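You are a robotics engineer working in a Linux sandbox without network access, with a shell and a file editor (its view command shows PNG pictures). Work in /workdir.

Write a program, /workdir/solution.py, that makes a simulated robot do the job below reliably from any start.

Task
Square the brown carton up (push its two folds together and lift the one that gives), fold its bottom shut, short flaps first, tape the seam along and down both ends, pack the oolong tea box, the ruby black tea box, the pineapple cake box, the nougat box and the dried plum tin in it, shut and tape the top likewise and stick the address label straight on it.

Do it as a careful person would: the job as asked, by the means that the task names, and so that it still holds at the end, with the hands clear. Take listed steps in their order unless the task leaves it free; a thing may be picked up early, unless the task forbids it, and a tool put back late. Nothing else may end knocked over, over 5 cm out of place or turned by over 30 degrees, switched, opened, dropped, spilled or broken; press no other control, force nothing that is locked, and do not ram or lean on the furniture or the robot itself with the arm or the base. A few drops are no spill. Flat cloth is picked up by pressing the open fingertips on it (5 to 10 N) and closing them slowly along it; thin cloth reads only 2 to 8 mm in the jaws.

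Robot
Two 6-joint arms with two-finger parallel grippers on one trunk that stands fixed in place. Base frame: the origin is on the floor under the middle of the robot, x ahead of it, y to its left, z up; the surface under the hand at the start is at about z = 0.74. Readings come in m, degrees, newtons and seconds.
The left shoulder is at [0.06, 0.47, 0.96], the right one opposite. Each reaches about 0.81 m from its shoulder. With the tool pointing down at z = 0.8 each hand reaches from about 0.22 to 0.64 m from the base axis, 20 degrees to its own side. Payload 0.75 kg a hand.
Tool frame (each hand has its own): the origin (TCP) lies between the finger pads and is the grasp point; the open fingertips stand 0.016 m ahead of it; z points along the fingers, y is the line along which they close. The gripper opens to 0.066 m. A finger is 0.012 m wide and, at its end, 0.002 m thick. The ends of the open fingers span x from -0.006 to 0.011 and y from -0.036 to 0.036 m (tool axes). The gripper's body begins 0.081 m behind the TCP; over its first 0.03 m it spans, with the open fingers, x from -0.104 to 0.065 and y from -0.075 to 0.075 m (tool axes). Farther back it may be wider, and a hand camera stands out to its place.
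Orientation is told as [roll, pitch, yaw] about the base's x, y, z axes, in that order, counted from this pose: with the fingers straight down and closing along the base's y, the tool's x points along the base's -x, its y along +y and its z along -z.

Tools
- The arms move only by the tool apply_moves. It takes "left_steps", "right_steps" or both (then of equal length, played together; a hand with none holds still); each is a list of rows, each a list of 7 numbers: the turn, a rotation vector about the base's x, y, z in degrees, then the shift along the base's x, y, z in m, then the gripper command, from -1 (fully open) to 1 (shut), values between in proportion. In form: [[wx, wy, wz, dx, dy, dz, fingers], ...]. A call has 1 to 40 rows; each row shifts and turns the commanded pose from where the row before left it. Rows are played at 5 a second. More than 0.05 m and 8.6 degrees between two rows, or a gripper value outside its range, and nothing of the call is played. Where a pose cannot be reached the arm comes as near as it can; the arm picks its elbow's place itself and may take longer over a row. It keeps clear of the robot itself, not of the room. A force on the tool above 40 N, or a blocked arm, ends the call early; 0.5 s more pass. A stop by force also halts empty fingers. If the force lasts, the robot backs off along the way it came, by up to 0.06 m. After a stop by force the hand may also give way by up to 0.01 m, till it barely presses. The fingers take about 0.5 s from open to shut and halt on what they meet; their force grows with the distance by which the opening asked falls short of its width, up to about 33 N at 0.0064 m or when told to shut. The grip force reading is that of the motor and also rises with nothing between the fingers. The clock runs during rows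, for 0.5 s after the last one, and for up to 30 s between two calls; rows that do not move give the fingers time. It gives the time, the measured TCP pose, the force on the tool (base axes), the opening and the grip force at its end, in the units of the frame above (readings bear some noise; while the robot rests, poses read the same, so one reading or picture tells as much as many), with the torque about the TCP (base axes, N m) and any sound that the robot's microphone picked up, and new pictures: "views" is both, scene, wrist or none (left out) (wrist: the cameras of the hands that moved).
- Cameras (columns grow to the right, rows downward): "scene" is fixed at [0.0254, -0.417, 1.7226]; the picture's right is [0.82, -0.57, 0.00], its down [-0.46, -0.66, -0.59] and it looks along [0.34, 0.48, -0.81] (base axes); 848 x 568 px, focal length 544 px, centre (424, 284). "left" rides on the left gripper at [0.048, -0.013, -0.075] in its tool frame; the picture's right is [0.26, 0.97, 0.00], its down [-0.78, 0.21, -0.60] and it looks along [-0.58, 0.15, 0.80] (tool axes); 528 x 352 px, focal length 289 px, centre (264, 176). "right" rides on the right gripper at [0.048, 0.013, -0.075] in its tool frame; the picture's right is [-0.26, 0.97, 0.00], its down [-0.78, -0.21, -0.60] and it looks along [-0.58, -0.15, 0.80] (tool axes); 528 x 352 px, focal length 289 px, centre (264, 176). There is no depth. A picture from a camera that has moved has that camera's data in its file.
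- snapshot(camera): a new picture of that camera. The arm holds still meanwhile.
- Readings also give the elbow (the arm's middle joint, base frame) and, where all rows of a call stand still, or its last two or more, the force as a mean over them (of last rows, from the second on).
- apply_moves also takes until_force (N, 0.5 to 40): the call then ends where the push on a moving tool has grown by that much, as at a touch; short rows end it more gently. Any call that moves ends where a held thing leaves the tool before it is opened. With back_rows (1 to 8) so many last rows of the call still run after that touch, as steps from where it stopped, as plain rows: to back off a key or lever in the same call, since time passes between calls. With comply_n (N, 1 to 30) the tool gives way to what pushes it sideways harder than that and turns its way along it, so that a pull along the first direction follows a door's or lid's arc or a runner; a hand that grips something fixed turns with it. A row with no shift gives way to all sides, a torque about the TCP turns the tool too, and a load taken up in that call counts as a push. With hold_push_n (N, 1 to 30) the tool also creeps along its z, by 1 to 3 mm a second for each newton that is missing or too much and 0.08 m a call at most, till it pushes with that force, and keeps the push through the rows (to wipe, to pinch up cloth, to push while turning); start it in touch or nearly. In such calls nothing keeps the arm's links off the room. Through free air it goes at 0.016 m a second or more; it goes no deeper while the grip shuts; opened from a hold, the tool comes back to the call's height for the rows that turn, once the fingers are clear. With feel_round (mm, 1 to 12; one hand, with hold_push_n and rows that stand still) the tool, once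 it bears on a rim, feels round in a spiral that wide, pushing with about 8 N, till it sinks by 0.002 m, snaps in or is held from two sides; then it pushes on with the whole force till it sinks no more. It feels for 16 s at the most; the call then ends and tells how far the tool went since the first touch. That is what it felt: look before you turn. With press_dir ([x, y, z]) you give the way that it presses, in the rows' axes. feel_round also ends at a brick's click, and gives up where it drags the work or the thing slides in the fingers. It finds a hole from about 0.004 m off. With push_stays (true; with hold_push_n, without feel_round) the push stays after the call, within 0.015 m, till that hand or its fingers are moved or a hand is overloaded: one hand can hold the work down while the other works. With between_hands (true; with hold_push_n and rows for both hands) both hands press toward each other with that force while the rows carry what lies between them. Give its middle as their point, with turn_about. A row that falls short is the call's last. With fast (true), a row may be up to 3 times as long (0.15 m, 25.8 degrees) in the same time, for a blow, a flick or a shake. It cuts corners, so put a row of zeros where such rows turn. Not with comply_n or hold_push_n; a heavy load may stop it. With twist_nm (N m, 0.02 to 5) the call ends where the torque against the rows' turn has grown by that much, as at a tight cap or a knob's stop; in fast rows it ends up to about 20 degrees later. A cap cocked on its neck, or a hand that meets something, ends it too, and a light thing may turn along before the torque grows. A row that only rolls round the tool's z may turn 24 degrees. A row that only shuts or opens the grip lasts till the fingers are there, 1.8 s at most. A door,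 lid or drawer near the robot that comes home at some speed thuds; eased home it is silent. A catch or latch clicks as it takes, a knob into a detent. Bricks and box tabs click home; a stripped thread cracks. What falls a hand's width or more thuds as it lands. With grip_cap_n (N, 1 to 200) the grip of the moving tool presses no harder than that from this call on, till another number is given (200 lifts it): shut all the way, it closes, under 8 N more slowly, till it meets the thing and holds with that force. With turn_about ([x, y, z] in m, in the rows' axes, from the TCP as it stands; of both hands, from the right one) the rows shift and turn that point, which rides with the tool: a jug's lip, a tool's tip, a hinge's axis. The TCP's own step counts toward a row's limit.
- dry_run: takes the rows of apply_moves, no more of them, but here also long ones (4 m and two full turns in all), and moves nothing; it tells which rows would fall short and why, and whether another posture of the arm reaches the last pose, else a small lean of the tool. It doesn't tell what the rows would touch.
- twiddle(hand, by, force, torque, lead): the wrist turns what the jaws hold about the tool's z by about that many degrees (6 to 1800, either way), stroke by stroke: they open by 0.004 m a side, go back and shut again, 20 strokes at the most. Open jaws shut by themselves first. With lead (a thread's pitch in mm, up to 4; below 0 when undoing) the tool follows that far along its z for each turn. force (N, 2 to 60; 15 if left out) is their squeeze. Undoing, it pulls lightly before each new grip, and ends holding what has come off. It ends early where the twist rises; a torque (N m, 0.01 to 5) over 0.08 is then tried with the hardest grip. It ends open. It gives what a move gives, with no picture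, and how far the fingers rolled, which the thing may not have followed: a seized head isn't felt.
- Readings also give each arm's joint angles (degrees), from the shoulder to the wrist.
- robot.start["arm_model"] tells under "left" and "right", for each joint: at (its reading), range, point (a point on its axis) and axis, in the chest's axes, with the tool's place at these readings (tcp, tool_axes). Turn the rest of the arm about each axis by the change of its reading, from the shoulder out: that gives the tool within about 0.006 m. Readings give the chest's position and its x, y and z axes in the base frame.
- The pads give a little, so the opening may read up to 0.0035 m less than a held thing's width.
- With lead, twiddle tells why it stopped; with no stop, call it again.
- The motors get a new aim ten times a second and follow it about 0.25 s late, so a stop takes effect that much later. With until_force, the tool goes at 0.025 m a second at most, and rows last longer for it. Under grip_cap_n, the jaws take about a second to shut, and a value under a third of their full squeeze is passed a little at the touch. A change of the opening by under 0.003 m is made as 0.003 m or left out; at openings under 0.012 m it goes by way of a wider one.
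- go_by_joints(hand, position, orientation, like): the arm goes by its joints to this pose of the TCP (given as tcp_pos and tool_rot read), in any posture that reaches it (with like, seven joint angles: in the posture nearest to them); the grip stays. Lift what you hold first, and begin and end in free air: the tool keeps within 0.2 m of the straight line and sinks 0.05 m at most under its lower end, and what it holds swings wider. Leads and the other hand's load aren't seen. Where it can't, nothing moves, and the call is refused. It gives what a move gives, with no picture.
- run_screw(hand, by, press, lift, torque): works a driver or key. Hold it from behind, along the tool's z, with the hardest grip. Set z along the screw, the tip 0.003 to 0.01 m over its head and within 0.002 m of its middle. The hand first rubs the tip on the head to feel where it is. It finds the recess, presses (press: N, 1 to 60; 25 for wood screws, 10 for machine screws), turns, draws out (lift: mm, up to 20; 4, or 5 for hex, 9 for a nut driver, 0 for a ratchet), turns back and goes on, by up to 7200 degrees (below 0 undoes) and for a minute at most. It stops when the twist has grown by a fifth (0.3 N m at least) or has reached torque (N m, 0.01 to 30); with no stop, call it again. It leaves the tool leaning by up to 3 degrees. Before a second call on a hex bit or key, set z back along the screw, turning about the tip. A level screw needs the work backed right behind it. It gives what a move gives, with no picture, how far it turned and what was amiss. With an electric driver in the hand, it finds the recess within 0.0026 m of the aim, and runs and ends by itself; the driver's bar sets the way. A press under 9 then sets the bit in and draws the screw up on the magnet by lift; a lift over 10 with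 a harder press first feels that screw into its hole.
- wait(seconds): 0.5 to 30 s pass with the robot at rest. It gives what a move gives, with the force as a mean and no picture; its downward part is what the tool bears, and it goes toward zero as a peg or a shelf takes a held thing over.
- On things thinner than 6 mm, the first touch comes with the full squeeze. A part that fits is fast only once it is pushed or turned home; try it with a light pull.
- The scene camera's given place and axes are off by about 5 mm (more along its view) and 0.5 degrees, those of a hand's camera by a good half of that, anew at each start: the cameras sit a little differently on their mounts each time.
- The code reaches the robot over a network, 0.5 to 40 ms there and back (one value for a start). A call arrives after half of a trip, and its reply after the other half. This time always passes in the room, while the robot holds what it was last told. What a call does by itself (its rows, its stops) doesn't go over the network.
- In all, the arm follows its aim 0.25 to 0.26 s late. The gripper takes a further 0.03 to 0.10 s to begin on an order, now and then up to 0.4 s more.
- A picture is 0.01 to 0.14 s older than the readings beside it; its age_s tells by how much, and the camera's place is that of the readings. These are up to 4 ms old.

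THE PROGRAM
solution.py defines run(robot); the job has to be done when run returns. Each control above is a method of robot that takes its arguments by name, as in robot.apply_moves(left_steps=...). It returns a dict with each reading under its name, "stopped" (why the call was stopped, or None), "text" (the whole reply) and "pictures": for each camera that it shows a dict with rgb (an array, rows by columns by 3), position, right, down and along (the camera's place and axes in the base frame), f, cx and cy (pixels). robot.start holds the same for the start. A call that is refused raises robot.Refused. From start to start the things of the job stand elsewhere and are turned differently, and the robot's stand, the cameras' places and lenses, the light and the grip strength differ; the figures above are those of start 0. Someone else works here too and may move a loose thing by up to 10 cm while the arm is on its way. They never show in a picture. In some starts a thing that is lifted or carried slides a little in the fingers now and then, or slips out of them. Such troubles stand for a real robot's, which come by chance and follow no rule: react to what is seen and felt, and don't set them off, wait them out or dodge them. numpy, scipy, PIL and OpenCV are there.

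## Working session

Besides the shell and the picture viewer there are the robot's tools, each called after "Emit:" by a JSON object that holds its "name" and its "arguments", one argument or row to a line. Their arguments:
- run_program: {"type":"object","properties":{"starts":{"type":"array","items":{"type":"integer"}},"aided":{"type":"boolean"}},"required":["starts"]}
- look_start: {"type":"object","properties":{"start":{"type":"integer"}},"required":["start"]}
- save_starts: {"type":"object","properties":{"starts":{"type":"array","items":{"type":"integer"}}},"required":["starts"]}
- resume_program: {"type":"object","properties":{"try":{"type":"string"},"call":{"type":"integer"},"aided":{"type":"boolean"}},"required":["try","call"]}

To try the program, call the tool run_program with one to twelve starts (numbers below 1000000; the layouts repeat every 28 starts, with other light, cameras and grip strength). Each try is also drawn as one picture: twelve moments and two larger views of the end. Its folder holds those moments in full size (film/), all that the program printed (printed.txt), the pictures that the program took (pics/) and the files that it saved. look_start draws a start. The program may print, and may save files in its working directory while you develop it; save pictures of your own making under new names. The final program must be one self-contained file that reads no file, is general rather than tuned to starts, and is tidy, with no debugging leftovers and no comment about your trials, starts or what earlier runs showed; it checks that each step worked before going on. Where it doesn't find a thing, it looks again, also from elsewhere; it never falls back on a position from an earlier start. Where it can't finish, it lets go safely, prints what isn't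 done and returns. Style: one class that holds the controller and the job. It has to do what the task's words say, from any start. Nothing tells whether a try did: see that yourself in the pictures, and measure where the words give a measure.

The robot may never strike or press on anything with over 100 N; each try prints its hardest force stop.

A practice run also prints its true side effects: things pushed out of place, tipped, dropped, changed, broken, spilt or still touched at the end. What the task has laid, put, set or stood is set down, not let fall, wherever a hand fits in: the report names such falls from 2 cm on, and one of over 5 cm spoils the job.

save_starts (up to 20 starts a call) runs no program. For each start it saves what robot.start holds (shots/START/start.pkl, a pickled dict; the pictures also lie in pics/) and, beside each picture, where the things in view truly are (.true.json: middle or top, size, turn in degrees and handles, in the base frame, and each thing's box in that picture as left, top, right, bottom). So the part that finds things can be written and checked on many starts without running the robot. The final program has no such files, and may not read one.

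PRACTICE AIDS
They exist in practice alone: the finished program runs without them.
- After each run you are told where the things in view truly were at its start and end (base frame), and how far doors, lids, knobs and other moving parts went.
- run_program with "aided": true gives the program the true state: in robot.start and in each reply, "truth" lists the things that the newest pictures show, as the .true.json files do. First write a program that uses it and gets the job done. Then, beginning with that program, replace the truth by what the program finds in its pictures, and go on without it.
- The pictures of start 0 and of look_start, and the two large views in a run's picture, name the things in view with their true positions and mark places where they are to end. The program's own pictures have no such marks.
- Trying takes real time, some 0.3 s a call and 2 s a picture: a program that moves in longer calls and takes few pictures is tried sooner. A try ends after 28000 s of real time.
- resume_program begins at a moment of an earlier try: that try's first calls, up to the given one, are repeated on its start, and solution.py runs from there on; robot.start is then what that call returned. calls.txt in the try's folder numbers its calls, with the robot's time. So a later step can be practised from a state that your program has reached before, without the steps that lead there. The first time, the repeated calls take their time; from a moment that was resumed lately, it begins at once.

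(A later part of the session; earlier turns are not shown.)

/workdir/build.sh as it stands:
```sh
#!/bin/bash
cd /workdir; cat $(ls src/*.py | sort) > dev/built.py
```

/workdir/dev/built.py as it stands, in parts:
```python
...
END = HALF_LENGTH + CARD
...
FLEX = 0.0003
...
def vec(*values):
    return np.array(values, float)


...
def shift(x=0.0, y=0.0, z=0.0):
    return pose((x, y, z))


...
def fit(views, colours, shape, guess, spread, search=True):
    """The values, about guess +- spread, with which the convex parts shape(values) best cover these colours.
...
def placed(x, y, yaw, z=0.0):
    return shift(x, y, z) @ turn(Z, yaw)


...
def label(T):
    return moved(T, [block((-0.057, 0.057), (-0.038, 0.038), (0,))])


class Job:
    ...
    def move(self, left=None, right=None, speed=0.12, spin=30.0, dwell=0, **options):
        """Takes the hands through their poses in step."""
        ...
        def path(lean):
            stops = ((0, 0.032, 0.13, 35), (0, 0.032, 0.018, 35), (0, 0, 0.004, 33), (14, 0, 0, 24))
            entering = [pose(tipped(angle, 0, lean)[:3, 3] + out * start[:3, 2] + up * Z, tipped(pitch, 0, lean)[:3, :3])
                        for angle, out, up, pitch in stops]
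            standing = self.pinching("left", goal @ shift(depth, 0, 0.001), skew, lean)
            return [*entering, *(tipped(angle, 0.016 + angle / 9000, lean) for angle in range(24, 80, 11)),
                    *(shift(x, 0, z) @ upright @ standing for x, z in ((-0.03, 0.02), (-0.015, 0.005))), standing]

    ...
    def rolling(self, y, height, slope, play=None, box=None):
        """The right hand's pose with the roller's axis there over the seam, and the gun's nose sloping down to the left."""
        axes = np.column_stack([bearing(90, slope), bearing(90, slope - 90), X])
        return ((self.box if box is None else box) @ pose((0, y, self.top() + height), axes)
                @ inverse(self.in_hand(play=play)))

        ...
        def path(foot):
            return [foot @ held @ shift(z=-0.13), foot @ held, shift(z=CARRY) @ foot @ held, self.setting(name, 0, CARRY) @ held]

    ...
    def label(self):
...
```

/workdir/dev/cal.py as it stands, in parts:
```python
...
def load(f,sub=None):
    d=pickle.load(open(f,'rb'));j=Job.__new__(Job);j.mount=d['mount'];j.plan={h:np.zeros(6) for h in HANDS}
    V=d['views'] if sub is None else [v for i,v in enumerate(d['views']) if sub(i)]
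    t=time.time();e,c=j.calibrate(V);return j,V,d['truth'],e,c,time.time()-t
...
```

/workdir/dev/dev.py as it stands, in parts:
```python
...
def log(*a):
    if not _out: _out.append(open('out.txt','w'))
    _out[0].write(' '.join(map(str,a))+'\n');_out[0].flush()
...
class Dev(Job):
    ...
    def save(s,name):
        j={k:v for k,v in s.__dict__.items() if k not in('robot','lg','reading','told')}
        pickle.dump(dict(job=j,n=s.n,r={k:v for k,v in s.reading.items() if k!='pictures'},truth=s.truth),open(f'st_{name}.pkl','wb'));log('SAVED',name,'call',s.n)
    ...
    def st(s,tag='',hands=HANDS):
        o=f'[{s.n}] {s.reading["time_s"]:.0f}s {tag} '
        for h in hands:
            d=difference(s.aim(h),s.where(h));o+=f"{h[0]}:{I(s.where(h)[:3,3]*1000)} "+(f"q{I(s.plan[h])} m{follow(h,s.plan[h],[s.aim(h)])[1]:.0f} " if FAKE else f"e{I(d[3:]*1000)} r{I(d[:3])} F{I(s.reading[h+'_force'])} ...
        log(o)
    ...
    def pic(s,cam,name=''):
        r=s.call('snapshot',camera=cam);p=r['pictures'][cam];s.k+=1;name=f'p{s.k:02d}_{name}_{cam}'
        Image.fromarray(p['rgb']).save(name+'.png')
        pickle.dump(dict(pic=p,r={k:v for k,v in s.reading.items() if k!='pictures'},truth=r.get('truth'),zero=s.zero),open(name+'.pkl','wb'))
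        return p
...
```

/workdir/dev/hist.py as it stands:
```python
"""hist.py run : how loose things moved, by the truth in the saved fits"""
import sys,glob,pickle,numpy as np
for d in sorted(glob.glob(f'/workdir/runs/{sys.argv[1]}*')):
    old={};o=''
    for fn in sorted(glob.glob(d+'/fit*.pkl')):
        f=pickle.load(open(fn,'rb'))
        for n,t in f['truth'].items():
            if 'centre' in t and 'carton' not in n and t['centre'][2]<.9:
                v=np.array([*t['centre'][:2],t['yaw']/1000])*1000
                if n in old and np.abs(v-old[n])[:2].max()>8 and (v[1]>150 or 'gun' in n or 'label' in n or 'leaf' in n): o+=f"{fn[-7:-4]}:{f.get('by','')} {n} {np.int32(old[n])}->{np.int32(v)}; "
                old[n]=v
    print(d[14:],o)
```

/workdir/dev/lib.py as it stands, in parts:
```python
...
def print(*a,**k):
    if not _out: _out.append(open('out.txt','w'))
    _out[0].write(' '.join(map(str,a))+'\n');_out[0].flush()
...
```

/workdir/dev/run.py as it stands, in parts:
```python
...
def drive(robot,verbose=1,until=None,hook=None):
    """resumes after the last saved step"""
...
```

```bash
cd /workdir && for d in runs/097_*; do echo "$(basename $d) OOR:$(grep -c 'out of reach' $d/out.txt) $(awk '/SAVED closed /{p=1} /SAVED folded2/{p=0} p&&/fit[0-9]+ card/{print $4}' $d/out.txt | sed -E 's/\(([-0-9]+,[-0-9]+,[-0-9]+).*/\1/' | uniq | awk 'NR%2==1' | tr '\n' ' ')"; done; grep -h "out of reach" runs/097_*/out.txt | cut -c1-170 | head -30
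```

```text
097_start34 OOR:0 369,-7,1 372,-9,-1 371,-7,-1 377,-12,0 382,-10,-2 386,-27,-3 385,-26,-3 386,-27,-3 
097_start35 OOR:0 370,19,2 372,19,1 372,18,1 376,18,0 375,18,0 376,18,0 379,13,1 
097_start38 OOR:0 367,17,2 364,19,1 364,18,1 366,18,0 362,19,0 363,16,0 
097_start39 OOR:5 368,21,1 368,17,0 369,14,0 369,16,-1 370,18,-1 371,14,0 
097_start41 OOR:1 374,31,1 377,31,0 379,31,0 384,31,-1 385,31,-2 387,29,-1 
097_start45 OOR:1 370,16,1 369,18,-1 370,18,-1 370,18,-1 375,15,-2 374,15,0 375,14,0 
097_start46 OOR:0 
097_start47 OOR:0 370,23,1 369,21,0 368,22,-1 369,21,-1 370,21,-1 368,19,-2 369,18,-2 370,10,-3 
097_start48 OOR:1 
097_start49 OOR:0 394,33,2 391,29,-1 391,29,0 392,30,-1 393,35,0 388,36,-2 389,30,-1 
097_start52 OOR:0 372,40,1 375,39,0 378,36,0 384,38,0 383,36,0 385,31,1 
097_start53 OOR:8 
  [147] !! right hand out of reach, approached as far as the arm can: row 1 (row 1: the arm can't take that pose from this posture; short by 0.0 m and 3.0 degrees)
  [741] !! right hand out of reach, approached as far as the arm can: row 4 (row 4: the arm would meet the robot's body; short by 0.009 m and 0.0 degrees)
  [743] !! right hand out of reach, approached as far as the arm can: row 1 (row 1: the arm would meet the robot's body; short by 0.009 m and 0.0 degrees)
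  [744] !! right hand out of reach, approached as far as the arm can: row 1 (row 1: the arm would meet the robot's body; short by 0.009 m and 0.0 degrees)
  [745] !! right hand out of reach, approached as far as the arm can: row 1 (row 1: the arm would meet the robot's body; short by 0.01 m and 0.0 degrees)
  [816] !! right hand out of reach, approached as far as the arm can: row 7 (row 7: joint 2 at its end (1 is at the shoulder); short by 0.018 m and 1.0 degrees) | stopped
  [144] !! right hand out of reach, approached as far as the arm can: row 1 (row 1: the arm can't take that pose from this posture; short by 0.0 m and 3.0 degrees)
  [100] !! left hand out of reach, approached as far as the arm can: row 1 (row 1: the arm can't take that pose from this posture; short by 0.0 m and 3.0 degrees)
  [112] !! left hand out of reach, approached as far as the arm can: row 5 (row 5: the arm would meet the robot's body; short by 0.01 m and 1.0 degrees)
# trying again: the left hand is out of reach
  [127] !! left hand out of reach, approached as far as the arm can: row 4 (row 4: the arm would meet the robot's body; short by 0.008 m and 1.0 degrees)
# trying again: the left hand is out of reach
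  [143] !! left hand out of reach, approached as far as the arm can: row 3 (row 3: the arm would meet the robot's body; short by 0.005 m and 0.0 degrees)
# trying again: the left hand is out of reach
  [157] !! left hand out of reach, approached as far as the arm can: row 5 (row 5: the arm would meet the robot's body; short by 0.009 m and 1.0 degrees)
FAILED stood Trouble('the left hand is out of reach') line [1609, 1011, 655, 684]
```

```bash
cd /workdir && cat dev/simall.sh; cat dev/fake.py 2>/dev/null | head -120; ls dev
```

```text
#!/bin/bash
cd /workdir; ./build.sh; L=($@); n=$((${#L[@]}/2))
python3 dev/sim.py ${L[@]:0:$n} > /tmp/a.txt & python3 dev/sim.py ${L[@]:$n} > /tmp/b.txt; wait
cat /tmp/a.txt /tmp/b.txt | sed -E 's/open_out:[0-9]+lgoods\([3-7],rail\) //g; s/dict_values//; s/[a-z_]+:[0-9]+[lr](gun|goods|feeder)\([4-8],cam\) //g' | cut -c1-700
"""offline stand-in: python3 dev/fake.py RUN CALL  (follows rows exactly, reports joint limits)"""
import sys,os,glob,pickle,copy
sys.path.insert(0,'/workdir/dev');sys.path.insert(0,'/workdir')
os.environ['FAKE']='1'
import lib
from lib import *
class Fake:
    class Refused(Exception): pass
    def __init__(s,r,truth):
        s.r=dict(r);s.truth=truth;s.q={h:joints(r,h) for h in HANDS};s.P={h:[np.array(r[h+'_tcp_pos']),rpy(r[h+'_tool_rot'])] for h in HANDS};s.start=s.out()
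    def out(s,text=''):
        r=dict(s.r);r.update(text=text,stopped=None,truth=s.truth,pictures={c:dict(rgb=np.zeros((4,4,3),np.uint8)) for c in('scene','left','right')})
        for h in HANDS:
            r[h+'_tcp_pos']=list(s.P[h][0]);r[h+'_tool_rot']=list(torpy(s.P[h][1]));q=s.q[h]*(V(-1,1,1,-1,1,-1) if h=='left' else 1);r[h+'_joint angles']=list(np.insert(q,2,0));r[h+'_force']=[0,0,0]
        return r
    def apply_moves(s,left_steps=None,right_steps=None,**k):
        t=''
        for h,rows in(('left',left_steps),('right',right_steps)):
            if not rows: continue
            mg=999;dm=0
            for w in rows:
                s.P[h]=[s.P[h][0]+w[3:6],vr(w[:3])@s.P[h][1]];q,m,d=ik(h,*s.P[h],s.q[h]);s.q[h]=q;mg=min(mg,m);dm=max(dm,d)
            t+=f'{h[0]}q{I(s.q[h])} m{mg:.0f} d{dm:.3f} '
        return s.out('')
    def go_by_joints(s,hand,position,orientation,like=None):
        s.P[hand]=[np.array(position),rpy(orientation)];s.q[hand]=ik(hand,*s.P[hand],joints({hand+'_joint angles':like},hand) if like else s.q[hand])[0];return s.out()
    def snapshot(s,**k): return s.out()
    def wait(s,**k): return s.out()
if __name__=='__main__':
    d=glob.glob(f'/workdir/runs/{sys.argv[1]}*')[0];n=int(sys.argv[2])
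    st=[x for x in (pickle.load(open(f,'rb')) for f in glob.glob(d+'/st_*.pkl')) if x['n']==n and 'r' in x]
    if st: r,truth=st[0]['r'],list(st[0]['truth'].values())
    else:
        r=[x for x in pickle.load(open(d+'/hist.pkl','rb')) if x['n']<=n][-1]['r']
        truth=[x for x in (pickle.load(open(f,'rb')) for f in sorted(glob.glob(d+'/p[0-9]*scene.pkl'))) if x['r']['time_s']<=r['time_s']+1][-1]['truth']
    os.makedirs('/tmp/fk',exist_ok=True);os.chdir('/tmp/fk');open('out.txt','w').close()
    import solution
    try: solution.run(Fake(r,truth))
    except Exception:
        import traceback;traceback.print_exc(limit=-4)
    sys.stdout.write(''.join(l for l in open('out.txt') if not l.startswith(('    ','C('))))
__pycache__
built.py
cal.py
calls.py
colors.py
dev.py
draw.py
drv_main.py
errfit.py
fake.py
gains0.pkl
grip_view.py
gtest.py
hist.py
inhand.py
inhand2.py
layouts.json
lib.py
rect.py
rolls.py
run.py
sfm.py
sfm_036.pkl
sim.py
simall.sh
steps.py
sub.py
t_turn.py
tour.py
truth.py
vf.py
```

```bash
cd /workdir && sed -i "s/if 'centre' in t and 'carton' not in n/if 'centre' in t and 'yaw' in t and 'carton' not in n/" dev/hist.py && python3 dev/hist.py 09[67] | sed -E 's/[0-9]+:[a-z]* (red tape gun|address label)[^;]*; //g' | cut -c1-330; python3 - <<'E'
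import pickle,glob
for n in (1,7,9,11,13,15,17):
    f=pickle.load(open(f'/workdir/runs/097_start53/fit{n:03d}.pkl','rb'))
    print(n,{k.split()[-2 if 'box' in k else -1]:(t['centre'][:2],t.get('yaw')) for k,t in f['truth'].items() if 'centre' in t and ('carton' not in k or k=='brown carton') and t['centre'][2]<.8})
E
ls runs/097_start53/pics | sed -n '40,75p' | tr '\n' ' '
```

```text
096_start1 
096_start13 017:locate nougat box [396 355 -97]->[390 373 -98]; 
096_start15 035:locate dried plum tin [293 310 -84]->[302 306 -82]; 
096_start16 
096_start2 
096_start24 066: nougat box [417 389 -89]->[481 398 -89]; 
096_start27 
096_start3 052: oolong tea box [566 381 -96]->[547 357 -96]; 
096_start4 017:locate oolong tea box [558 325 -77]->[556 339 -85]; 017:locate ruby black tea box [578 233 -77]->[564 245 -85]; 017:locate pineapple cake box [447 300 -77]->[443 328 -85]; 017:locate nougat box [468 208 -77]->[452 235 -85]; 017:locate dried plum tin [363 233 -77]->[351 272 -85]; 019:locate white parts board [472 2
096_start5 
096_start8 
096_start9 
097_start34 
097_start35 
097_start38 065: ruby black tea box [567 314 -93]->[569 400 -91]; 
097_start39 054: pineapple cake box [408 422 -99]->[473 391 -99]; 
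097_start41 100:locate label feeder [ 459 -387  -99]->[ 445 -382 -101]; 102:locate label feeder [ 445 -382 -101]->[343  31 -19]; 102:locate white parts board [417 399 -98]->[ 422  424 -102]; 112:locate label feeder [343  31 -19]->[352  95 -37]; 112:locate white parts board [ 422  424 -102]->[ 437  511 -111]; 114:locate label fee
097_start45 
097_start46 047:locate pineapple cake box [ 411  387 -100]->[ 409  482 -109]; 047:locate nougat box [ 395  294 -100]->[382 391 -89]; 
097_start47 
097_start48 
097_start49 051: ruby black tea box [587 358 -90]->[564 421 -89]; 
097_start52 
097_start53 015:locate nougat box [380 250 -91]->[407 280 -92]; 
1 {'carton': ([0.42, 0.055], -90.0), 'tea': ([0.493, 0.248], -91.0), 'cake': ([0.382, 0.344], -91.0), 'nougat': ([0.38, 0.25], -91.0), 'tin': ([0.284, 0.298], -91.0), 'feeder': ([0.467, -0.491], -71.0), 'board': ([0.396, 0.297], -91.0), 'gun': ([0.44, -0.305], 6.0)}
7 {'carton': ([0.42, 0.055], -90.0), 'tea': ([0.493, 0.248], -91.0), 'cake': ([0.382, 0.344], -91.0), 'nougat': ([0.38, 0.25], -91.0), 'tin': ([0.284, 0.298], -91.0), 'feeder': ([0.467, -0.491], -71.0), 'board': ([0.396, 0.297], -91.0), 'gun': ([0.44, -0.305], 6.0)}
9 {'carton': ([0.42, 0.055], -90.0), 'tea': ([0.493, 0.248], -91.0), 'cake': ([0.382, 0.344], -91.0), 'nougat': ([0.38, 0.25], -91.0), 'tin': ([0.284, 0.298], -91.0), 'feeder': ([0.467, -0.491], -71.0), 'board': ([0.396, 0.297], -91.0), 'gun': ([0.44, -0.305], 6.0)}
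11 {'carton': ([0.347, 0.066], -93.0), 'tea': ([0.493, 0.248], -91.0), 'cake': ([0.382, 0.344], -91.0), 'nougat': ([0.38, 0.25], -91.0), 'tin': ([0.284, 0.298], -91.0), 'feeder': ([0.467, -0.491], -71.0), 'board': ([0.396, 0.297], -91.0), 'gun': ([0.44, -0.305], 6.0)}
13 {'carton': ([0.347, 0.066], -93.0), 'tea': ([0.493, 0.248], -91.0), 'cake': ([0.382, 0.344], -91.0), 'nougat': ([0.38, 0.25], -91.0), 'tin': ([0.284, 0.298], -91.0), 'feeder': ([0.467, -0.491], -71.0), 'board': ([0.396, 0.297], -91.0), 'gun': ([0.44, -0.305], 6.0)}
15 {'carton': ([0.347, 0.066], -93.0), 'tea': ([0.493, 0.248], -91.0), 'cake': ([0.382, 0.344], -91.0), 'nougat': ([0.407, 0.28], -92.0), 'tin': ([0.284, 0.298], -91.0), 'feeder': ([0.467, -0.491], -71.0), 'board': ([0.396, 0.297], -91.0), 'gun': ([0.44, -0.305], 6.0)}
17 {'carton': ([0.356, 0.058], -93.0), 'tea': ([0.493, 0.248], -91.0), 'cake': ([0.382, 0.344], -91.0), 'nougat': ([0.407, 0.28], -92.0), 'tin': ([0.284, 0.298], -91.0), 'feeder': ([0.467, -0.491], -71.0), 'board': ([0.396, 0.297], -91.0), 'gun': ([0.44, -0.305], 6.0)}
036_left.png 037_right.json 037_right.png 040_left.json 040_left.png 041_right.json 041_right.png 044_scene.json 044_scene.png 045_scene.json 045_scene.png 048_left.json 048_left.png 049_right.json 049_right.png 050_scene.json 050_scene.png 055_left.json 055_left.png 056_right.json 056_right.png 057_scene.json 057_scene.png 072_left.json 072_left.png 073_right.json 073_right.png 074_scene.json 074_scene.png 075_scene.json 075_scene.png 083_left.json 083_left.png 084_right.json 084_right.png 085_scene.json 
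```

```bash
cd /workdir && cp dev/built.py /tmp/built_097.py && cat > solution.py <<'E'
import sys; sys.path.insert(0,'/workdir/dev')
from run import *
def run(robot):
    def hook(b):
        old=b.hover
        def hover(*stops):
            if len(stops)<4: return old(*stops)
            b.steer,b.heard=b.aside+FLEX*(stops[-1][2]-45),[]
            B=b.box@shift(x=b.steer)
            b.verbose=3
            try:
                for s in (stops[0],stops[1],(END+.04,.025,47),stops[2],(END+.039,-.014,57),(END+.039,-.028,63),stops[3]):
                    b.move(right=b.rolling(*s,box=B));b.st('both');b.pic('left');
            except Trouble as e: log('T',e)
            raise KeyError('stop')
        b.hover=hover
    drive(robot,dict(closed=2),hook=hook)
E
```

```text
(no output)
```

Emit:
{"name": "resume_program", "arguments": {
  "try": "097_start46",
  "call": 172,
  "aided": true
}}

```text
start 46: the program ran to its end; ended at 386 s after 116 calls; force stops 0; side effects: parcel front bottom is still touched; parcel gun is still touched; picture: runs/098_start46/film.png
truly, at the start (base frame, m): brown carton middle [0.42, 0.055, 0.742], turned -90.0 degrees; oolong tea box middle [0.522, 0.368, 0.766], turned -100.0 degrees; brown carton inside top [0.375, 0.055, 0.818], turned -90.0 degrees; ruby black tea box middle [0.507, 0.275, 0.766], turned -100.0 degrees; pineapple cake box middle [0.411, 0.387, 0.764], turned -100.0 degrees; nougat box middle [0.395, 0.294, 0.764], turned -100.0 degrees; dried plum tin middle [0.307, 0.357, 0.766], turned -100.0 degrees; address label middle [0.375, -0.485, 0.815], turned -79.0 degrees; brown carton front bottom flap middle [0.331, 0.055, 0.742], turned to 0.0 degrees (shut 90.0, open 0.0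); brown carton left bottom flap middle [0.335, 0.09, 0.748], turned to 0.0 degrees (shut 90.0, open 0.0); brown carton back bottom flap middle [0.331, -0.095, 0.751], turned to 0.0 degrees (shut 90.0, open 0.0); brown carton left wall middle [0.42, 0.09, 0.748], turned to 2.0 degrees (shut 90.0, open 0.0); brown carton back wall middle [0.42, -0.095, 0.751], turned to 178.0 degrees (shut 90.0, open 0.0); brown carton front top flap middle [0.509, 0.055, 0.742], turned to 0.0 degrees (shut 90.0, open 0.0); brown carton left top flap middle [0.505, 0.09, 0.748], turned to 0.0 degrees (shut 90.0, open 0.0); brown carton back top flap middle [0.509, -0.095, 0.751], turned to 0.0 degrees (shut 90.0, open 0.0)
truly, at the end (base frame, m): brown carton middle [0.308, -0.131, 0.866], turned -93.0 degrees; oolong tea box middle [0.522, 0.368, 0.766], turned -100.0 degrees; brown carton inside top [0.385, -0.134, 0.911], turned -93.0 degrees; ruby black tea box middle [0.507, 0.275, 0.766], turned -100.0 degrees; pineapple cake box middle [0.411, 0.387, 0.764], turned -100.0 degrees; nougat box middle [0.395, 0.294, 0.764], turned -100.0 degrees; dried plum tin middle [0.307, 0.357, 0.766], turned -100.0 degrees; address label middle [0.375, -0.485, 0.815], turned -79.0 degrees; brown carton left bottom flap middle [0.39, -0.058, 0.913], turned to 90.0 degrees (shut 90.0, open 0.0); brown carton front bottom flap middle [0.346, -0.133, 0.917], turned to 90.3 degrees (shut 90.0, open 0.0); brown carton left wall middle [0.39, -0.019, 0.866], turned to 92.4 degrees (shut 90.0, open 0.0); brown carton back bottom flap middle [0.424, -0.13, 0.917], turned to 90.2 degrees (shut 90.0, open 0.0); red tape gun middle [0.389, 0.02, 1.022], turned 85.0 degrees; brown carton back wall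 middle [0.462, -0.131, 0.866], turned to 87.6 degrees (shut 90.0, open 0.0); brown carton left top flap middle [0.39, -0.019, 0.782], turned to -0.2 degrees (shut 90.0, open 0.0); brown carton front top flap middle [0.307, -0.131, 0.778], turned to -1.1 degrees (shut 90.0, open 0.0)
truly, parts that move: brown carton front bottom flap turns from 90 (shut) to 0 (open) degrees: 0 at the start, -0.5 to 90.3 on the way, 90.3 at the end; brown carton left bottom flap turns from 90 (shut) to 0 (open) degrees: 0 at the start, -4.6 to 133.6 on the way, 90 at the end; brown carton back bottom flap turns from 90 (shut) to 0 (open) degrees: 0 at the start, -7.2 to 90.3 on the way, 90.2 at the end; brown carton left wall turns from 90 (shut) to 0 (open) degrees: 2 at the start, 2 to 135 on the way, 92.4 at the end; brown carton back wall turns from 90 (shut) to 0 (open) degrees: 178 at the start, 45 to 178 on the way, 87.6 at the end; brown carton front top flap turns from 90 (shut) to 0 (open) degrees: 0 at the start, -1.1 to 3 on the way, -1.1 at the end; brown carton left top flap turns from 90 (shut) to 0 (open) degrees: 0 at the start, -0.2 to 0 on the way, -0.2 at the end; brown carton back top flap turns from 90 (shut) to 0 (open) degrees: 0 at the start, 0 to 3.9 on the way, 1.5 at the end
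```

```bash
cd /workdir && tail -32 runs/098_start46/out.txt | cut -c1-200; python3 - <<'E'
import glob
from PIL import Image
fs=sorted(glob.glob('/workdir/runs/098_start46/p[0-9]*_.*png')+glob.glob('/workdir/runs/098_start46/p[0-9][0-9]_*.png'))
print(fs[-8:])
ims=[Image.open(f) for f in fs[-8:]]
W=Image.new('RGB',(1600,800))
k=0
for a,b in zip(ims[::2],ims[1::2]):
    W.paste(a.crop((200,0,600,400)),(400*k,0));W.paste(b.resize((400,267)),(400*k,400));k+=1
W.save('/workdir/v/m.png')
E
```

```text
       GUN (10,-199,978) phi=43 bank=1 skew=2 | b=-25 p=-3.6 in(107,-50,217)
   fit11 maroon n3 (-25,-4,-19,-1,1) q0.44 sd(0,0,0,0,0)
       GUN (10,-199,978) phi=43 bank=1 skew=2 | b=-25 p=-3.6 in(107,-50,217)
   fit12 maroon n3 (-25,-4,-19,-1,1) q0.44 sd(0,0,0,0,0)
       GUN (10,-199,978) phi=43 bank=1 skew=2 | b=-25 p=-3.6 in(107,-50,217)
   in hand (105,-48,217)
       GUN (10,-199,978) phi=43 bank=1 skew=2 | b=-25 p=-3.6 in(107,-50,217)
[265] 373s strip l:(335,-63,939) e(-2,-3,16) r(-1,-1,-1) F(-1,2,12) w20 
       carton(308,-131,866,-93,90) GUN (7,-197,978) phi=43 bank=1 skew=2 | b=-25 p=-3.7 in(107,-50,217)
[267] 376s hover r:(380,-283,1176) e(-1,-1,3) r(0,-1,0) F(-4,0,-6) w22 
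       GUN (0,1,976) phi=46 bank=0 skew=-0 | b=-26 p=-4.3 in(109,-51,218)
[268] 376s both l:(335,-63,939) e(-2,-3,16) r(-1,-1,-1) F(-1,2,14) w19 r:(380,-283,1176) e(-1,-1,3) r(0,-1,0) F(-4,0,-6) w22 
[270] 378s hover r:(385,-131,1167) e(-2,-2,4) r(0,-1,0) F(-3,-2,-6) w22 
       GUN (-3,156,968) phi=45 bank=-0 skew=1 | b=-25 p=-4.3 in(109,-51,219)
[271] 378s both l:(335,-63,939) e(-2,-3,16) r(-1,-1,-1) F(-1,1,14) w19 r:(385,-131,1167) e(-2,-2,4) r(0,-1,0) F(-3,-2,-6) w22 
[273] 380s hover r:(387,-124,1145) e(0,-2,3) r(0,0,0) F(0,-1,-2) w22 
       GUN (-2,153,939) phi=48 bank=-0 skew=0 | b=-25 p=-4.9 in(108,-53,220)
[274] 380s both l:(335,-63,939) e(-2,-3,16) r(-1,-1,-1) F(-2,0,14) w19 r:(387,-124,1145) e(0,-2,3) r(0,0,0) F(0,-1,-2) w22 
[276] 381s hover r:(388,-113,1128) e(0,-2,3) r(0,0,0) F(-3,-4,-6) w22 
       GUN (0,160,916) phi=50 bank=1 skew=-0 | b=-25 p=-3.9 in(109,-50,224)
[277] 381s both l:(335,-63,939) e(-2,-3,16) r(-1,-1,-1) F(-1,1,13) w19 r:(388,-113,1128) e(0,-2,3) r(0,0,0) F(-3,-4,-6) w22 
[279] 382s hover r:(389,-88,1130) e(0,-2,4) r(0,0,0) F(-3,-5,-8) w22 
       GUN (-2,157,901) phi=57 bank=-0 skew=0 | b=-25 p=-4.2 in(110,-51,223)
[280] 382s both l:(335,-63,939) e(-2,-3,16) r(-1,-1,-1) F(-1,1,14) w19 r:(389,-88,1130) e(0,-2,4) r(0,0,0) F(-3,-5,-8) w22 
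[282] 384s hover r:(389,-64,1126) e(-1,-2,4) r(1,0,0) F(-2,-5,-7) w22 
       GUN (-4,157,886) phi=63 bank=-0 skew=1 | b=-25 p=-4.4 in(110,-52,223)
[283] 384s both l:(335,-63,939) e(-2,-3,16) r(-1,-1,-1) F(-2,1,15) w19 r:(389,-64,1126) e(-1,-2,4) r(1,0,0) F(-2,-5,-7) w22 
[285] 385s hover r:(389,-36,1120) e(-2,-1,4) r(1,0,0) F(-3,-7,-8) w22 
       GUN (-2,156,872) phi=70 bank=1 skew=-1 | b=-25 p=-4.6 in(109,-52,224)
[286] 385s both l:(335,-63,939) e(-2,-3,16) r(-1,-1,-1) F(-1,1,14) w19 r:(389,-36,1120) e(-2,-1,4) r(1,0,0) F(-3,-7,-8) w22 
FAILED closed KeyError('stop') line [1609, 1341, 1298]
       GUN (-1,156,872) phi=70 bank=1 skew=0 | b=-25 p=-4.6 in(108,-52,225)
['/workdir/runs/098_start46/p08__left.png', '/workdir/runs/098_start46/p09__scene.png', '/workdir/runs/098_start46/p10__left.png', '/workdir/runs/098_start46/p11__scene.png', '/workdir/runs/098_start46/p12__left.png', '/workdir/runs/098_start46/p13__scene.png', '/workdir/runs/098_start46/p14__left.png', '/workdir/runs/098_start46/p15__scene.png']
```

View /workdir/v/m.png

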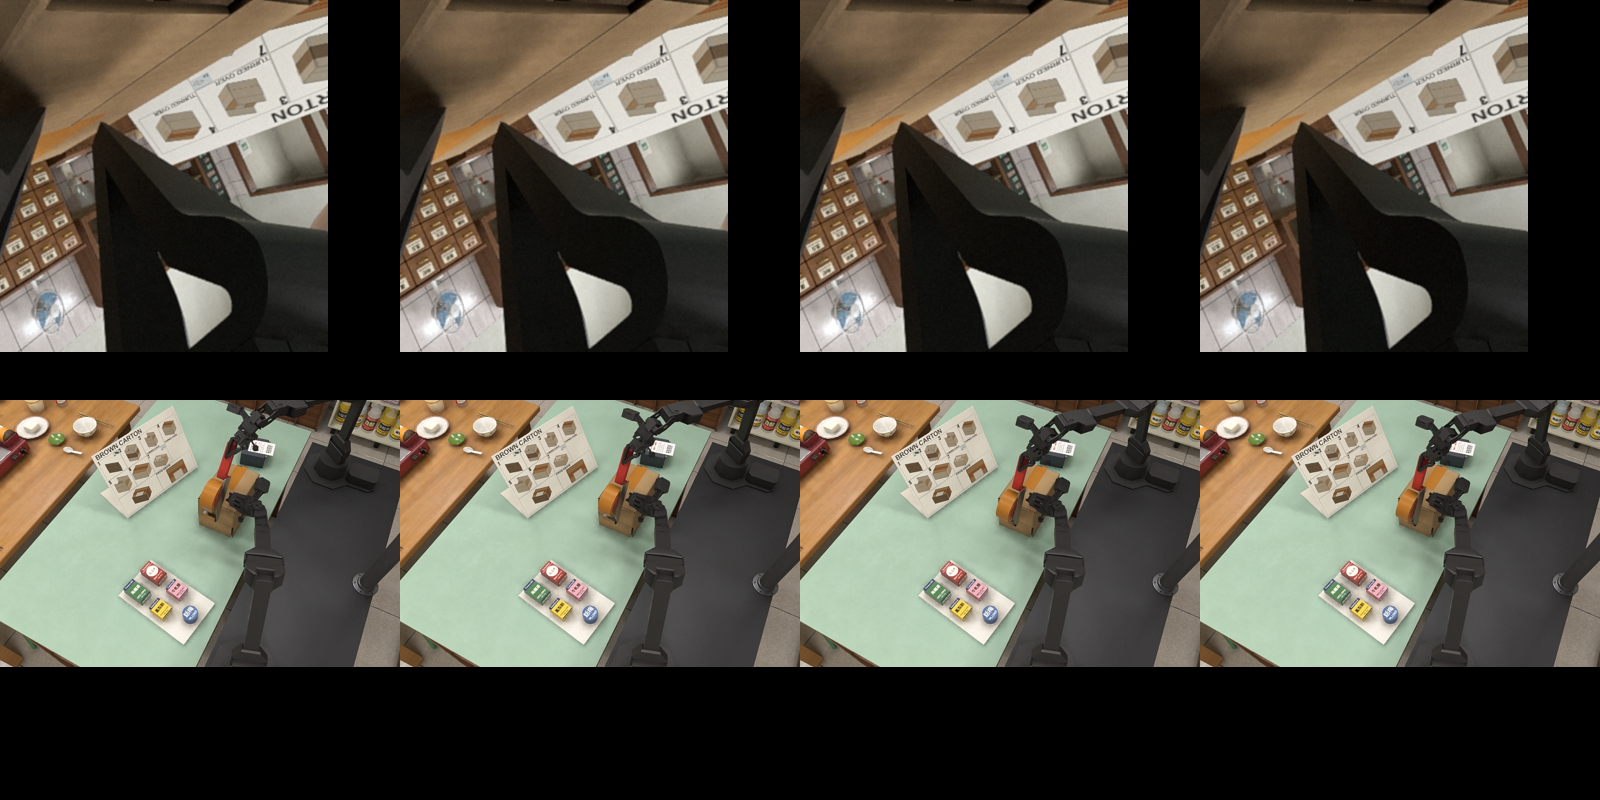

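```bash
cd /workdir && cat > /tmp/t5.py <<'E'
import sys,glob,pickle;sys.path.insert(0,'/workdir/dev')
from built import *
I=lambda a:'('+','.join(str(int(round(x))) for x in a)+')'
for d in sorted(glob.glob('/workdir/runs/09[567]_*')):
    fs=[pickle.load(open(f,'rb')) for f in sorted(glob.glob(d+'/fit*.pkl'))[-30:]]
    fs=[f for f in fs if f['colours']==['white'] and f['p'][1]<-.25]
    if len(fs)<3: continue
    a=fs[0];b=next((f for f in fs if f['views'][-1] is not None and f['spread'][0]<.05),None)
    if b is None: continue
    t=a['truth']['address label'];tr=vec(*t['centre'][:2],t['yaw']+90,.815);U=vec(1000,1000,1,1000)
    sh=lambda p:label(placed(*p))
    def F(views,g,s):
        p,q,sd=max((fit(views,['white'],sh,g,s,k) for k in (False,True)),key=lambda f:f[1]);return p,f'{I((p-tr)*U)}q{q:.2f}'
    p0,s0=F(a['views'],(*a['guess'],.815),(.08,.08,25,.003))
    hand=[v for v in a['views'] if v['camera']=='right']
    p1,s1=F(hand+b['views'],p0,(.02,.02,6,.004))
    p2,s2=F(b['views'],p0,(.04,.04,10,.006))
    print(d[14:],'first',s0,'joint',s1,'hover',s2,'old',I((b['p']-tr[:3])*U[:3]))
E
python3 /tmp/t5.py; awk '/SAVED closed2/{p=1} p{print}' runs/097_start39/out.txt | cut -c1-190 | head -50
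```

```text
095_start12 first (7,5,1,1)q0.62 joint (8,4,0,-1)q0.62 hover (-4,4,0,2)q0.78 old (4,4,0)
095_start2 first (6,0,0,3)q0.68 joint (7,1,0,-1)q0.79 hover (1,1,0,0)q0.80 old (-1,1,0)
096_start1 first (1,-1,0,3)q0.80 joint (2,-1,0,1)q0.62 hover (2,-1,0,1)q0.57 old (5,0,0)
096_start15 first (-5,-1,0,3)q0.77 joint (-4,-1,0,0)q0.49 hover (-15,3,0,2)q0.72 old (-5,1,0)
096_start16 first (3,2,0,3)q0.72 joint (3,3,0,1)q0.60 hover (2,3,0,1)q0.62 old (7,2,0)
096_start2 first (6,0,0,2)q0.65 joint (7,1,0,-1)q0.83 hover (3,1,0,0)q0.88 old (2,1,0)
096_start27 first (-1,-4,0,2)q0.82 joint (-1,-3,-1,0)q0.61 hover (0,-2,0,0)q0.58 old (-2,-2,0)
096_start3 first (3,4,1,3)q0.89 joint (4,5,1,-1)q0.67 hover (-14,7,2,1)q0.76 old (-4,7,1)
096_start5 first (-1,-1,-1,4)q0.75 joint (-1,1,-1,0)q0.55 hover (0,2,-1,0)q0.59 old (-1,2,-1)
096_start8 first (1,-3,0,3)q0.61 joint (2,-2,0,-1)q0.87 hover (0,-1,-1,0)q0.78 old (-1,-1,-1)
096_start9 first (-5,3,0,3)q0.70 joint (-4,4,0,0)q0.68 hover (-5,2,1,0)q0.69 old (-3,4,0)
097_start35 first (-3,-5,-1,4)q0.57 joint (-2,-5,0,0)q0.50 hover (-3,-3,-1,0)q0.52 old (-4,-3,-1)
097_start38 first (-6,1,0,0)q0.64 joint (-6,2,0,-1)q0.56 hover (-15,0,0,0)q0.69 old (-13,0,0)
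097_start39 first (-2,-3,0,1)q0.81 joint (-2,-2,-1,-1)q0.71 hover (-8,0,-1,1)q0.78 old (-4,-1,-1)
097_start41 first (1,-4,0,1)q0.41 joint (1,-4,0,2)q0.61 hover (1,-3,-1,2)q0.66 old (25,-7,-3)
097_start45 first (-2,-1,0,1)q0.62 joint (-2,-1,0,0)q0.64 hover (-11,0,0,2)q0.78 old (-1,1,-1)
097_start47 first (-11,-5,0,3)q0.66 joint (-8,-2,0,-2)q0.50 hover (-4,0,-1,-3)q0.69 old (-5,-3,0)
097_start52 first (6,0,1,5)q0.58 joint (6,3,1,2)q0.62 hover (1,4,-1,2)q0.76 old (8,-1,-1)
SAVED closed2 call 735
   fit93 white n2 (429,-456,-16) q0.21 sd(1,2,2)
   fit94 white n2 (339,-430,-16) q0.84 sd(0,0,1)
  swing right (71,12,142,123,-85,-110)
  [741] !! right hand out of reach, approached as far as the arm can: row 4 (row 4: the arm would meet the robot's body; short by 0.009 m and 0.0 degrees)
[741] 975s approach r:(270,-370,838) e(1,0,10) r(0,0,0) F(-1,-3,3) w30 
  [743] !! right hand out of reach, approached as far as the arm can: row 1 (row 1: the arm would meet the robot's body; short by 0.009 m and 0.0 degrees)
  [744] !! right hand out of reach, approached as far as the arm can: row 1 (row 1: the arm would meet the robot's body; short by 0.009 m and 0.0 degrees)
  [745] !! right hand out of reach, approached as far as the arm can: row 1 (row 1: the arm would meet the robot's body; short by 0.01 m and 0.0 degrees)
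   fit95 white n2 (337,-429,-16) q0.63 sd(1,0,1)
   fit96 white n2 (337,-429,-16) q0.63 sd(1,0,1)
[748] 979s take_label r:(288,-392,828) e(0,-1,10) r(0,0,0) F(0,3,1) w30 
[753] 985s take_label r:(292,-383,880) e(4,8,1) r(-1,0,0) F(0,1,-4) w0 
       label(339,-417,851,-108,31) 
[755] 986s take_label r:(299,-372,953) e(10,19,5) r(0,0,1) F(0,-1,-4) w0 
       label(347,-405,926,-107,29) 
   fit97 card n2 (362,39,2,89,87,91,85,85) q0.70 sd(0,1,0,1,2,4,2,3)
       label(346,-404,926,-107,31) 
   fit98 card n2 (362,39,2,89,87,91,85,85) q0.70 sd(0,1,0,1,2,4,2,3)
[762] 996s stick_label r:(324,1,936) e(7,9,-32) r(-4,8,-1) F(-3,-6,1) w0 
       label(336,56,901,-1,37) 
[764] 998s stick_label r:(322,-5,886) e(5,3,-33) r(-4,8,-1) F(1,2,2) w0 
       label(339,56,867,-1,23) 
[769] 1004s stick_label r:(318,-26,859) e(0,-7,5) r(0,1,-1) F(-6,-6,10) w1 
       label(337,36,852,2,9) 
[771] 1008s stick_label l:(338,78,866) e(2,-2,12) r(-1,-1,0) F(-2,6,16) w0 
       carton(436,47,792,-88,90) 
[774] 1013s stick_label r:(300,-62,871) e(0,-8,-1) r(-2,1,-1) F(2,4,-4) w12 
       label(337,36,849,2,9) 
[776] 1015s stick_label 
  swing right (47,18,93,40,46,-69)
[780] 1021s rub_label l:(367,139,861) e(8,-5,14) r(-1,-1,1) F(-3,2,13) w66 
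[782] 1027s rub_label r:(342,-26,881) e(0,-1,-2) r(0,0,0) F(-1,-2,-4) w0 
       carton(436,45,792,-88,90) 
[784] 1032s rub_label r:(343,-26,882) e(1,0,-2) r(-1,0,0) F(-1,0,-4) w28 
       label(338,30,849,3,9) carton(436,42,792,-87,90) 
[786] 1038s rub_label r:(343,-27,881) e(1,-1,-3) r(0,0,0) F(-1,1,-3) w56 
[788] 1039s rub_label 
   fit99 card n3 (364,36,3,90,86,91,84,83) q0.70 sd(0,1,0,1,2,4,2,2)
   fit100 card n3 (364,36,3,90,86,91,84,83) q0.70 sd(0,1,0,1,2,4,2,2)
   fit101 white n3 (342,26,92) q0.66 sd(0,1,1)
   fit102 white n3 (342,26,92) q0.66 sd(0,1,1)
SAVED labelled call 795
```

```bash
cd /workdir && cat dev/sim.py; cat /tmp/t2.py; grep -n "^--- 74[15] " -A20 runs/097_start39/log.txt | grep -E "right_(joint|tcp|tool|elbow)"; python3 -c "
import pickle;j=pickle.load(open('/workdir/runs/097_start39/st_labelled.pkl','rb'))['job'];print(j['slant'],j['zero'])"
```

```text
"""kinematic stand-in over all layouts: python3 dev/sim.py [layout indices]"""
import sys,os
os.environ['FAKE']='1';sys.path.insert(0,'/workdir/dev');sys.path.insert(0,'/workdir')
os.makedirs('/tmp/fk',exist_ok=True);os.chdir('/tmp/fk')
from run import *
import run as R
for n in('FRICTION','FRICTION_PER_NM','SAG_PER_NM'): setattr(built,n,np.zeros(6))
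START=pickle.load(open('/workdir/shots/0/start.pkl','rb'));MOUNT=pickle.load(open('/workdir/runs/059_start0/survey.pkl','rb'))['mount']
import json
def layout(n):
    d={}
    for f in glob.glob(f'/workdir/shots/{n}/pics/*.true.json'):
        j=json.load(open(f))
        for t in (j if isinstance(j,list) else j.get('things',j.get('truth',[]))):
            if 'yaw' in t and 'centre' in t: d[t['name']]=vec(*t['centre'][:2],t['yaw'])
    for k,x in json.load(open('/workdir/dev/layouts.json')).get(str(n),{}).items(): d.setdefault(k,vec(*x))
    d.setdefault('brown carton',vec(.47,.205,-90));c=d['brown carton'];return (round(c[0]/.05-.4)*.05+.02,c[1],n%2,d)
LAY=[layout(n) for n in range(28)]
def caps(h,T,q,op):
    a=lambda *p:apply(T,p);_,_,pts=links(h,q);s=-SIDE[h]
    return [('rail',a(0,-.058,-.088),a(0,.058,-.088),.022),('stalk',a(0,0,-.09),a(-.095,0,-.09),.011),('cam',a(.05,.013*s,-.09),a(.06,.013*s,-.11),.03),
            ('body',a(0,0,-.11),a(0,0,-.2),.036),('fore',pts[3],pts[2],.036),*[('finger',a(0,k*(op/2+.003),.01),a(0,k*(op/2+.012),-.07),.008) for k in(-1,1)]]
TT=np.linspace(0,1,14)[:,None]
def cloud(cs): return np.concatenate([a+TT*(b-a) for _,a,b,_ in cs]),np.repeat([c[3] for c in cs],len(TT)),np.repeat([c[0] for c in cs],len(TT))
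class Sim:
    class Refused(Exception): pass
    def __init__(s,cx,cy,v,d):
        s.d=d;s.stick=''
        s.cx,s.cy,s.v=cx,cy,v;s.start={k:x for k,x in START.items() if k!='pictures'};s.notes=[];s.worst={};s.t=0;s.job=None;s.calls=0
    def bind(s,job):
        s.job=job;s.q={h:job.plan[h].copy() for h in HANDS};s.T={h:job.sent[h].copy() for h in HANDS}
    def out(s):
        r=dict(s.start,text='heard: rip, rip',stopped=None,time_s=s.t);s.calls+=1
        st=[];f=sys._getframe()
        while f: st.append(f.f_code.co_name);f=f.f_back
        held=.019 if any('gun' in n for n in st) or s.job.load['right']=='tape gun' else .051 if any('pack' in n for n in st) else .0005 if any('label' in n for n in st) else .003
        for h in HANDS:
            r[h+'_tcp_pos']=s.T[h][:3,3];r[h+'_tool_rot']=Rotation.from_matrix(s.T[h][:3,:3]@DOWN[:3,:3].T).as_euler('xyz',degrees=True)
            r[h+'_joint angles']=np.insert(s.q[h]*Job.joint_signs(h),2,0);r[h+'_force']=[0,0,9*(s.T[h][2,3]<.758)];r[h+'_gripper_width']=max(s.job.opening[h],held)
        return r
    def check(s,h,room):
        f=sys._getframe(2)
        while f.f_code.co_name in('call','play','move','travel','settle','jaws','swing','glide','looks','locate','through','approach','descend','touch_down','roll','hover') : f=f.f_back
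        if f.f_code.co_name not in('survey',): room=min(room,abs(s.q[h][4])-2)
        w=s.T[h][:3,3]-HAND*s.T[h][:3,2]
        k=f'{f.f_code.co_name}:{f.f_lineno}{h[0]}'
        if 'stick' in k and h=='right' and s.job.load[h]: s.stick=I(s.q[h])
        if room<4 and room<s.worst.get(k,(99,))[0]: s.worst[k]=(round(room),I(s.q[h]))
        (p,r,n),(p2,r2,n2)=[cloud(caps(g,s.T[g],s.q[g],s.job.opening[g])) for g in(h,HANDS[h=='left'])]
        D=np.linalg.norm(p[:,None]-p2,axis=2)-r[:,None]-r2;i,j=np.unravel_index(D.argmin(),D.shape)
        if D[i,j]<.014 and D[i,j]*1000<s.worst.get(k+'X',(99,))[0]: s.worst[k+'X']=(round(D[i,j]*1000),str(n[i]),str(n2[j]))
        stack=[x.name for x in traceback.extract_stack()]
        for name,B,half in s.obstacles():
            if name=='feeder' and h=='right' and s.job.load['right']=='tape gun':
                pl=getattr(s,'pl',0);Gp=apply(s.T[h]@s.job.in_hand(play=-PLAY),np.c_[np.linspace(0,-.13,14),np.zeros(14),np.zeros(14)])
                Dg=np.linalg.norm(np.maximum(np.abs(apply(inverse(B),Gp))-half-(.02,0,0),0),axis=1).min()-.012
                if Dg<.02 and Dg*1000<s.worst.get(k+'GF',(99,))[0] and 'gun' not in k: s.worst[k+'GF']=(round(Dg*1000),I(Gp[0]*1000))
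            if name=='gun' and s.job.load['right']=='tape gun': continue
            if name=='gun' and any(x in stack for x in('take_gun','put_gun_back','tack','strip','push_box','tape_right_end','hover')): continue
            if name=='goods' and ('pack' in stack or getattr(s,'packed',0)): s.packed=1;continue
            D=np.linalg.norm(np.maximum(np.abs(apply(inverse(B),p))-half,0),axis=1)-r;i=D.argmin()
            if name=='feeder' and 'take_label' in stack and n[i]=='finger': continue
            if D[i]<.008 and D[i]*1000<s.worst.get(k+name,(99,))[0]: s.worst[k+name]=(round(D[i]*1000),str(n[i]))
        d=over_ledge(s.T[h])
        if d<6 and d<s.worst.get(k+'P',(99,))[0]: s.worst[k+'P']=(round(d),I(s.T[h][:3,3]*1000))
    def obstacles(s):
        if not hasattr(s,'obs'):
            d=s.d;s.obs=[]
            if 'red tape gun' in d:
                G=placed(*d['red tape gun'],.769);s.obs+=[('gun',G@shift(.039,.01),(.05,.05,.029)),('gun',G@shift(-.085,-.018),(.065,.011,.014)),('gun',G@shift(.11,-.035),(.04,.028,.029))]
            if 'address label' in d: s.obs+=[('feeder',placed(*d['address label'],.777)@shift(0,.027),(.06,.059,.038))]
            s.obs+=[('goods',placed(*d[n],.766),(GOODS[n][1][1]/2,GOODS[n][1][0]/2,.019)) for n in GOODS if n in d]
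            s.obs+=[('table',shift(s.cx+.3,0,.72),(.51,1,.02))]*0
        return s.obs
    def apply_moves(s,**k):
        for h in HANDS:
            for w in k.get(h+'_steps') or []:
                s.T[h]=advanced(s.T[h],np.array(w[:6]));qs,room=follow(h,s.q[h],[s.T[h]]);s.q[h]=qs[0];s.check(h,room)
        s.t+=.5+.2*len(k.get('left_steps') or k['right_steps']);return s.out()
    def go_by_joints(s,hand,position,orientation,like):
        s.T[hand]=pose(position,Rotation.from_euler('xyz',orientation,degrees=True).as_matrix()@DOWN[:3,:3]);s.q[hand]=np.delete(like,2)*Job.joint_signs(hand);s.t+=4
        s.check(hand,follow(hand,s.q[hand],[s.T[hand]])[1]);return s.out()
    def wait(s,seconds): s.t+=seconds;return s.out()
    def snapshot(s,**k): return s.out()
    def answer(s,job,name,guess):
        cx,cy,v=s.cx,s.cy,s.v;by=sys._getframe(2).f_code.co_name
        if name=='carton' and by=='get_ready': return cx,cy,0
        if 'in the hand' in name: return guess
        if by=='see_lying_carton' and guess[3]>35: return (*guess[:3],float(os.environ.get('SK',37)))
        if 'edge' in name: return [cx-.21]
        if name=='tape gun' and 'red tape gun' in s.d: g=s.d['red tape gun'];return (*apply(placed(*g),(-.083,-.018,0))[:2],g[2],0)
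        if name=='label' and sys._getframe(3).f_code.co_name in('take_label','approach') and 'address label' in s.d: return s.d['address label']+(0,0,90)
        if name in GOODS and name in s.d: return s.d[name]+(0,0,90)
        if name=='carton' and sys._getframe(3).f_code.co_name=='overbend' and 'OB' in os.environ:
            s.ob=getattr(s,'ob',0)+1;return (*guess[:3],(76,100,90)[s.ob-1],*guess[4:])
        if name=='tape gun': return (cx+(-.015,.03)[v]-.083,cy-(.35,.40)[v]-(.02,.032)[v],(2,10)[v],0)
        if name=='label' and sys._getframe(3).f_code.co_name=='take_label': return (cx+(-.035,.04)[v]-.026,cy-.54,(15,-13)[v])
        if name in built.__dict__.get('GOODS',{}):
            B=placed(cx+(-.03,.01)[v],cy+(.23,.28)[v],(15,-19)[v]);o=dict(zip(built.GOODS,((.1,.047),(.1,-.047),(-.015,.047),(-.015,-.047),(-.112,0))))[name]
            return (*apply(B,(*o,0))[:2],yaw_of(B))
        return guess
if __name__=='__main__':
    import solution
    Rig.calibrate=lambda s,v:s.mount.update(MOUNT);Rig.save=lambda s,n:None;Rig.see=lambda *a,**k:None
    init=Rig.__init__
    def new(s,robot,state=None): init(s,robot,state);robot.bind(s)
    Rig.__init__=new
    for i in map(int,sys.argv[1:]) if sys.argv[1:] else range(len(LAY)):
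        r=Sim(*LAY[i]);msgs=[];R.log=lambda *a:msgs.append(' '.join(map(str,a)));solution.run(r)
        print(i,I(vec(*LAY[i][:2])*1000),getattr(r.job,'lean',0).values(),getattr(r.job,'slant',0),'%.0fs'%r.t,r.calls,'calls',r.stick,' '.join(f'{k}{v}'.replace("'","").replace(' ','') for k,v in r.worst.items()),[m for m in msgs if 'FAIL' in m or m.startswith('#')],len(r.notes),'swings',r.notes if 'SW' in os.environ else '')
import sys;sys.path.insert(0,'/workdir/dev')
import sim
from sim import *
class J(Job):
    def __init__(s): s.legs=False
P=float(sys.argv[1])
def peeling(self, sheet, back=0.0, height=0.0, ahead=0.0, slant=None):
        pinch = sheet @ tool((ahead - 0.048, 0.018, height), bearing(-40, P), -bearing(50, 0))
        return pinch @ turn(Y, self.slant if slant is None else slant) @ shift(z=-0.011 - back)
J.peeling=peeling
rg=np.random.default_rng(0)
for n,(cx,cy,v,d) in enumerate(LAY):
    j=J();j.edge=cx-.21;j.lane=cy-HALF_WIDTH;j.box=j.slid_to(0) if 0 else placed(j.packing_place()[0,3],j.folding_place()[1,3],2)
    fake='address label' not in d or 'red tape gun' not in d
    if fake: d=dict(d);d['address label']=vec(cx+rg.uniform(-.066,.025),cy-.54,-90+rg.uniform(-15,17));d.setdefault('red tape gun',vec(cx+rg.uniform(-.02,.03),cy-.365,6))
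    sheet=placed(*(d['address label']+(0,0,90)),.815);g=d['red tape gun'];home=placed(*apply(placed(*g),(-.083,-.018,0))[:2],g[2],TABLE+.029)@pose(-GRIP)
    o=f'{n}{"*"*fake} {I(sheet[:2,3]*1000)} {yaw_of(sheet):.0f} '
    for sl in (-32,-24,-16,-8,0,8,16,24,32):
        j.slant=sl
        take=[j.peeling(sheet,*st) for st in ((0.035, 0.08), (0.035, 0), (0, 0), (0, 0.13))]
        handle = apply(home, np.linspace((-0.29, 0.032, 0), (0, 0.032, 0), 30))
        c=min(np.linalg.norm(handle[:,None] - apply(T, block((-.022,0,.022),(-.075,.075),(-.075,-.1))), axis=2).min() for T in take)-.014
        place=j.box@placed(-.016,0,92,j.top())
        lay=[j.peeling(place,*st) for st in ((0, 0.12, 0.012), (0, 0.07, 0.012),(0, 0.005),(0.04, 0.012), (0.07, 0.1))]
        r=[room_along('right',q,take+lay) for q in postures('right',take[0])[0]]
        o+=f"|{sl}: {'%d,%d'%tuple(np.clip(r,-9,99))} g{c*1000:.0f} "
    print(o)
10131-right_tcp_pos: [0.2704, -0.3661, 0.8392]
10132-right_tool_rot: [-72.6, -0.8, 44.2]
10137-right_joint angles: [72.2, 29.0, 0.0, 140.5, 120.3, -77.8, -98.7]
10138-right_elbow: [0.1201, -0.2822, 1.1941]
10199-right_tcp_pos: [0.2705, -0.3656, 0.8387]
10200-right_tool_rot: [-72.6, -0.9, 44.2]
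10205-right_joint angles: [72.2, 29.1, 0.0, 140.4, 120.3, -77.7, -98.7]
10206-right_elbow: [0.1199, -0.2822, 1.1929]
-8 {'left': array([ 0.21458204,  0.2550951 , -0.43907893, -1.94198743, -2.02834655,
        0.88848882]), 'right': array([-0.74938767, -0.11892259,  0.14050219,  0.46036307,  0.47552201,
        1.91178084])}
```

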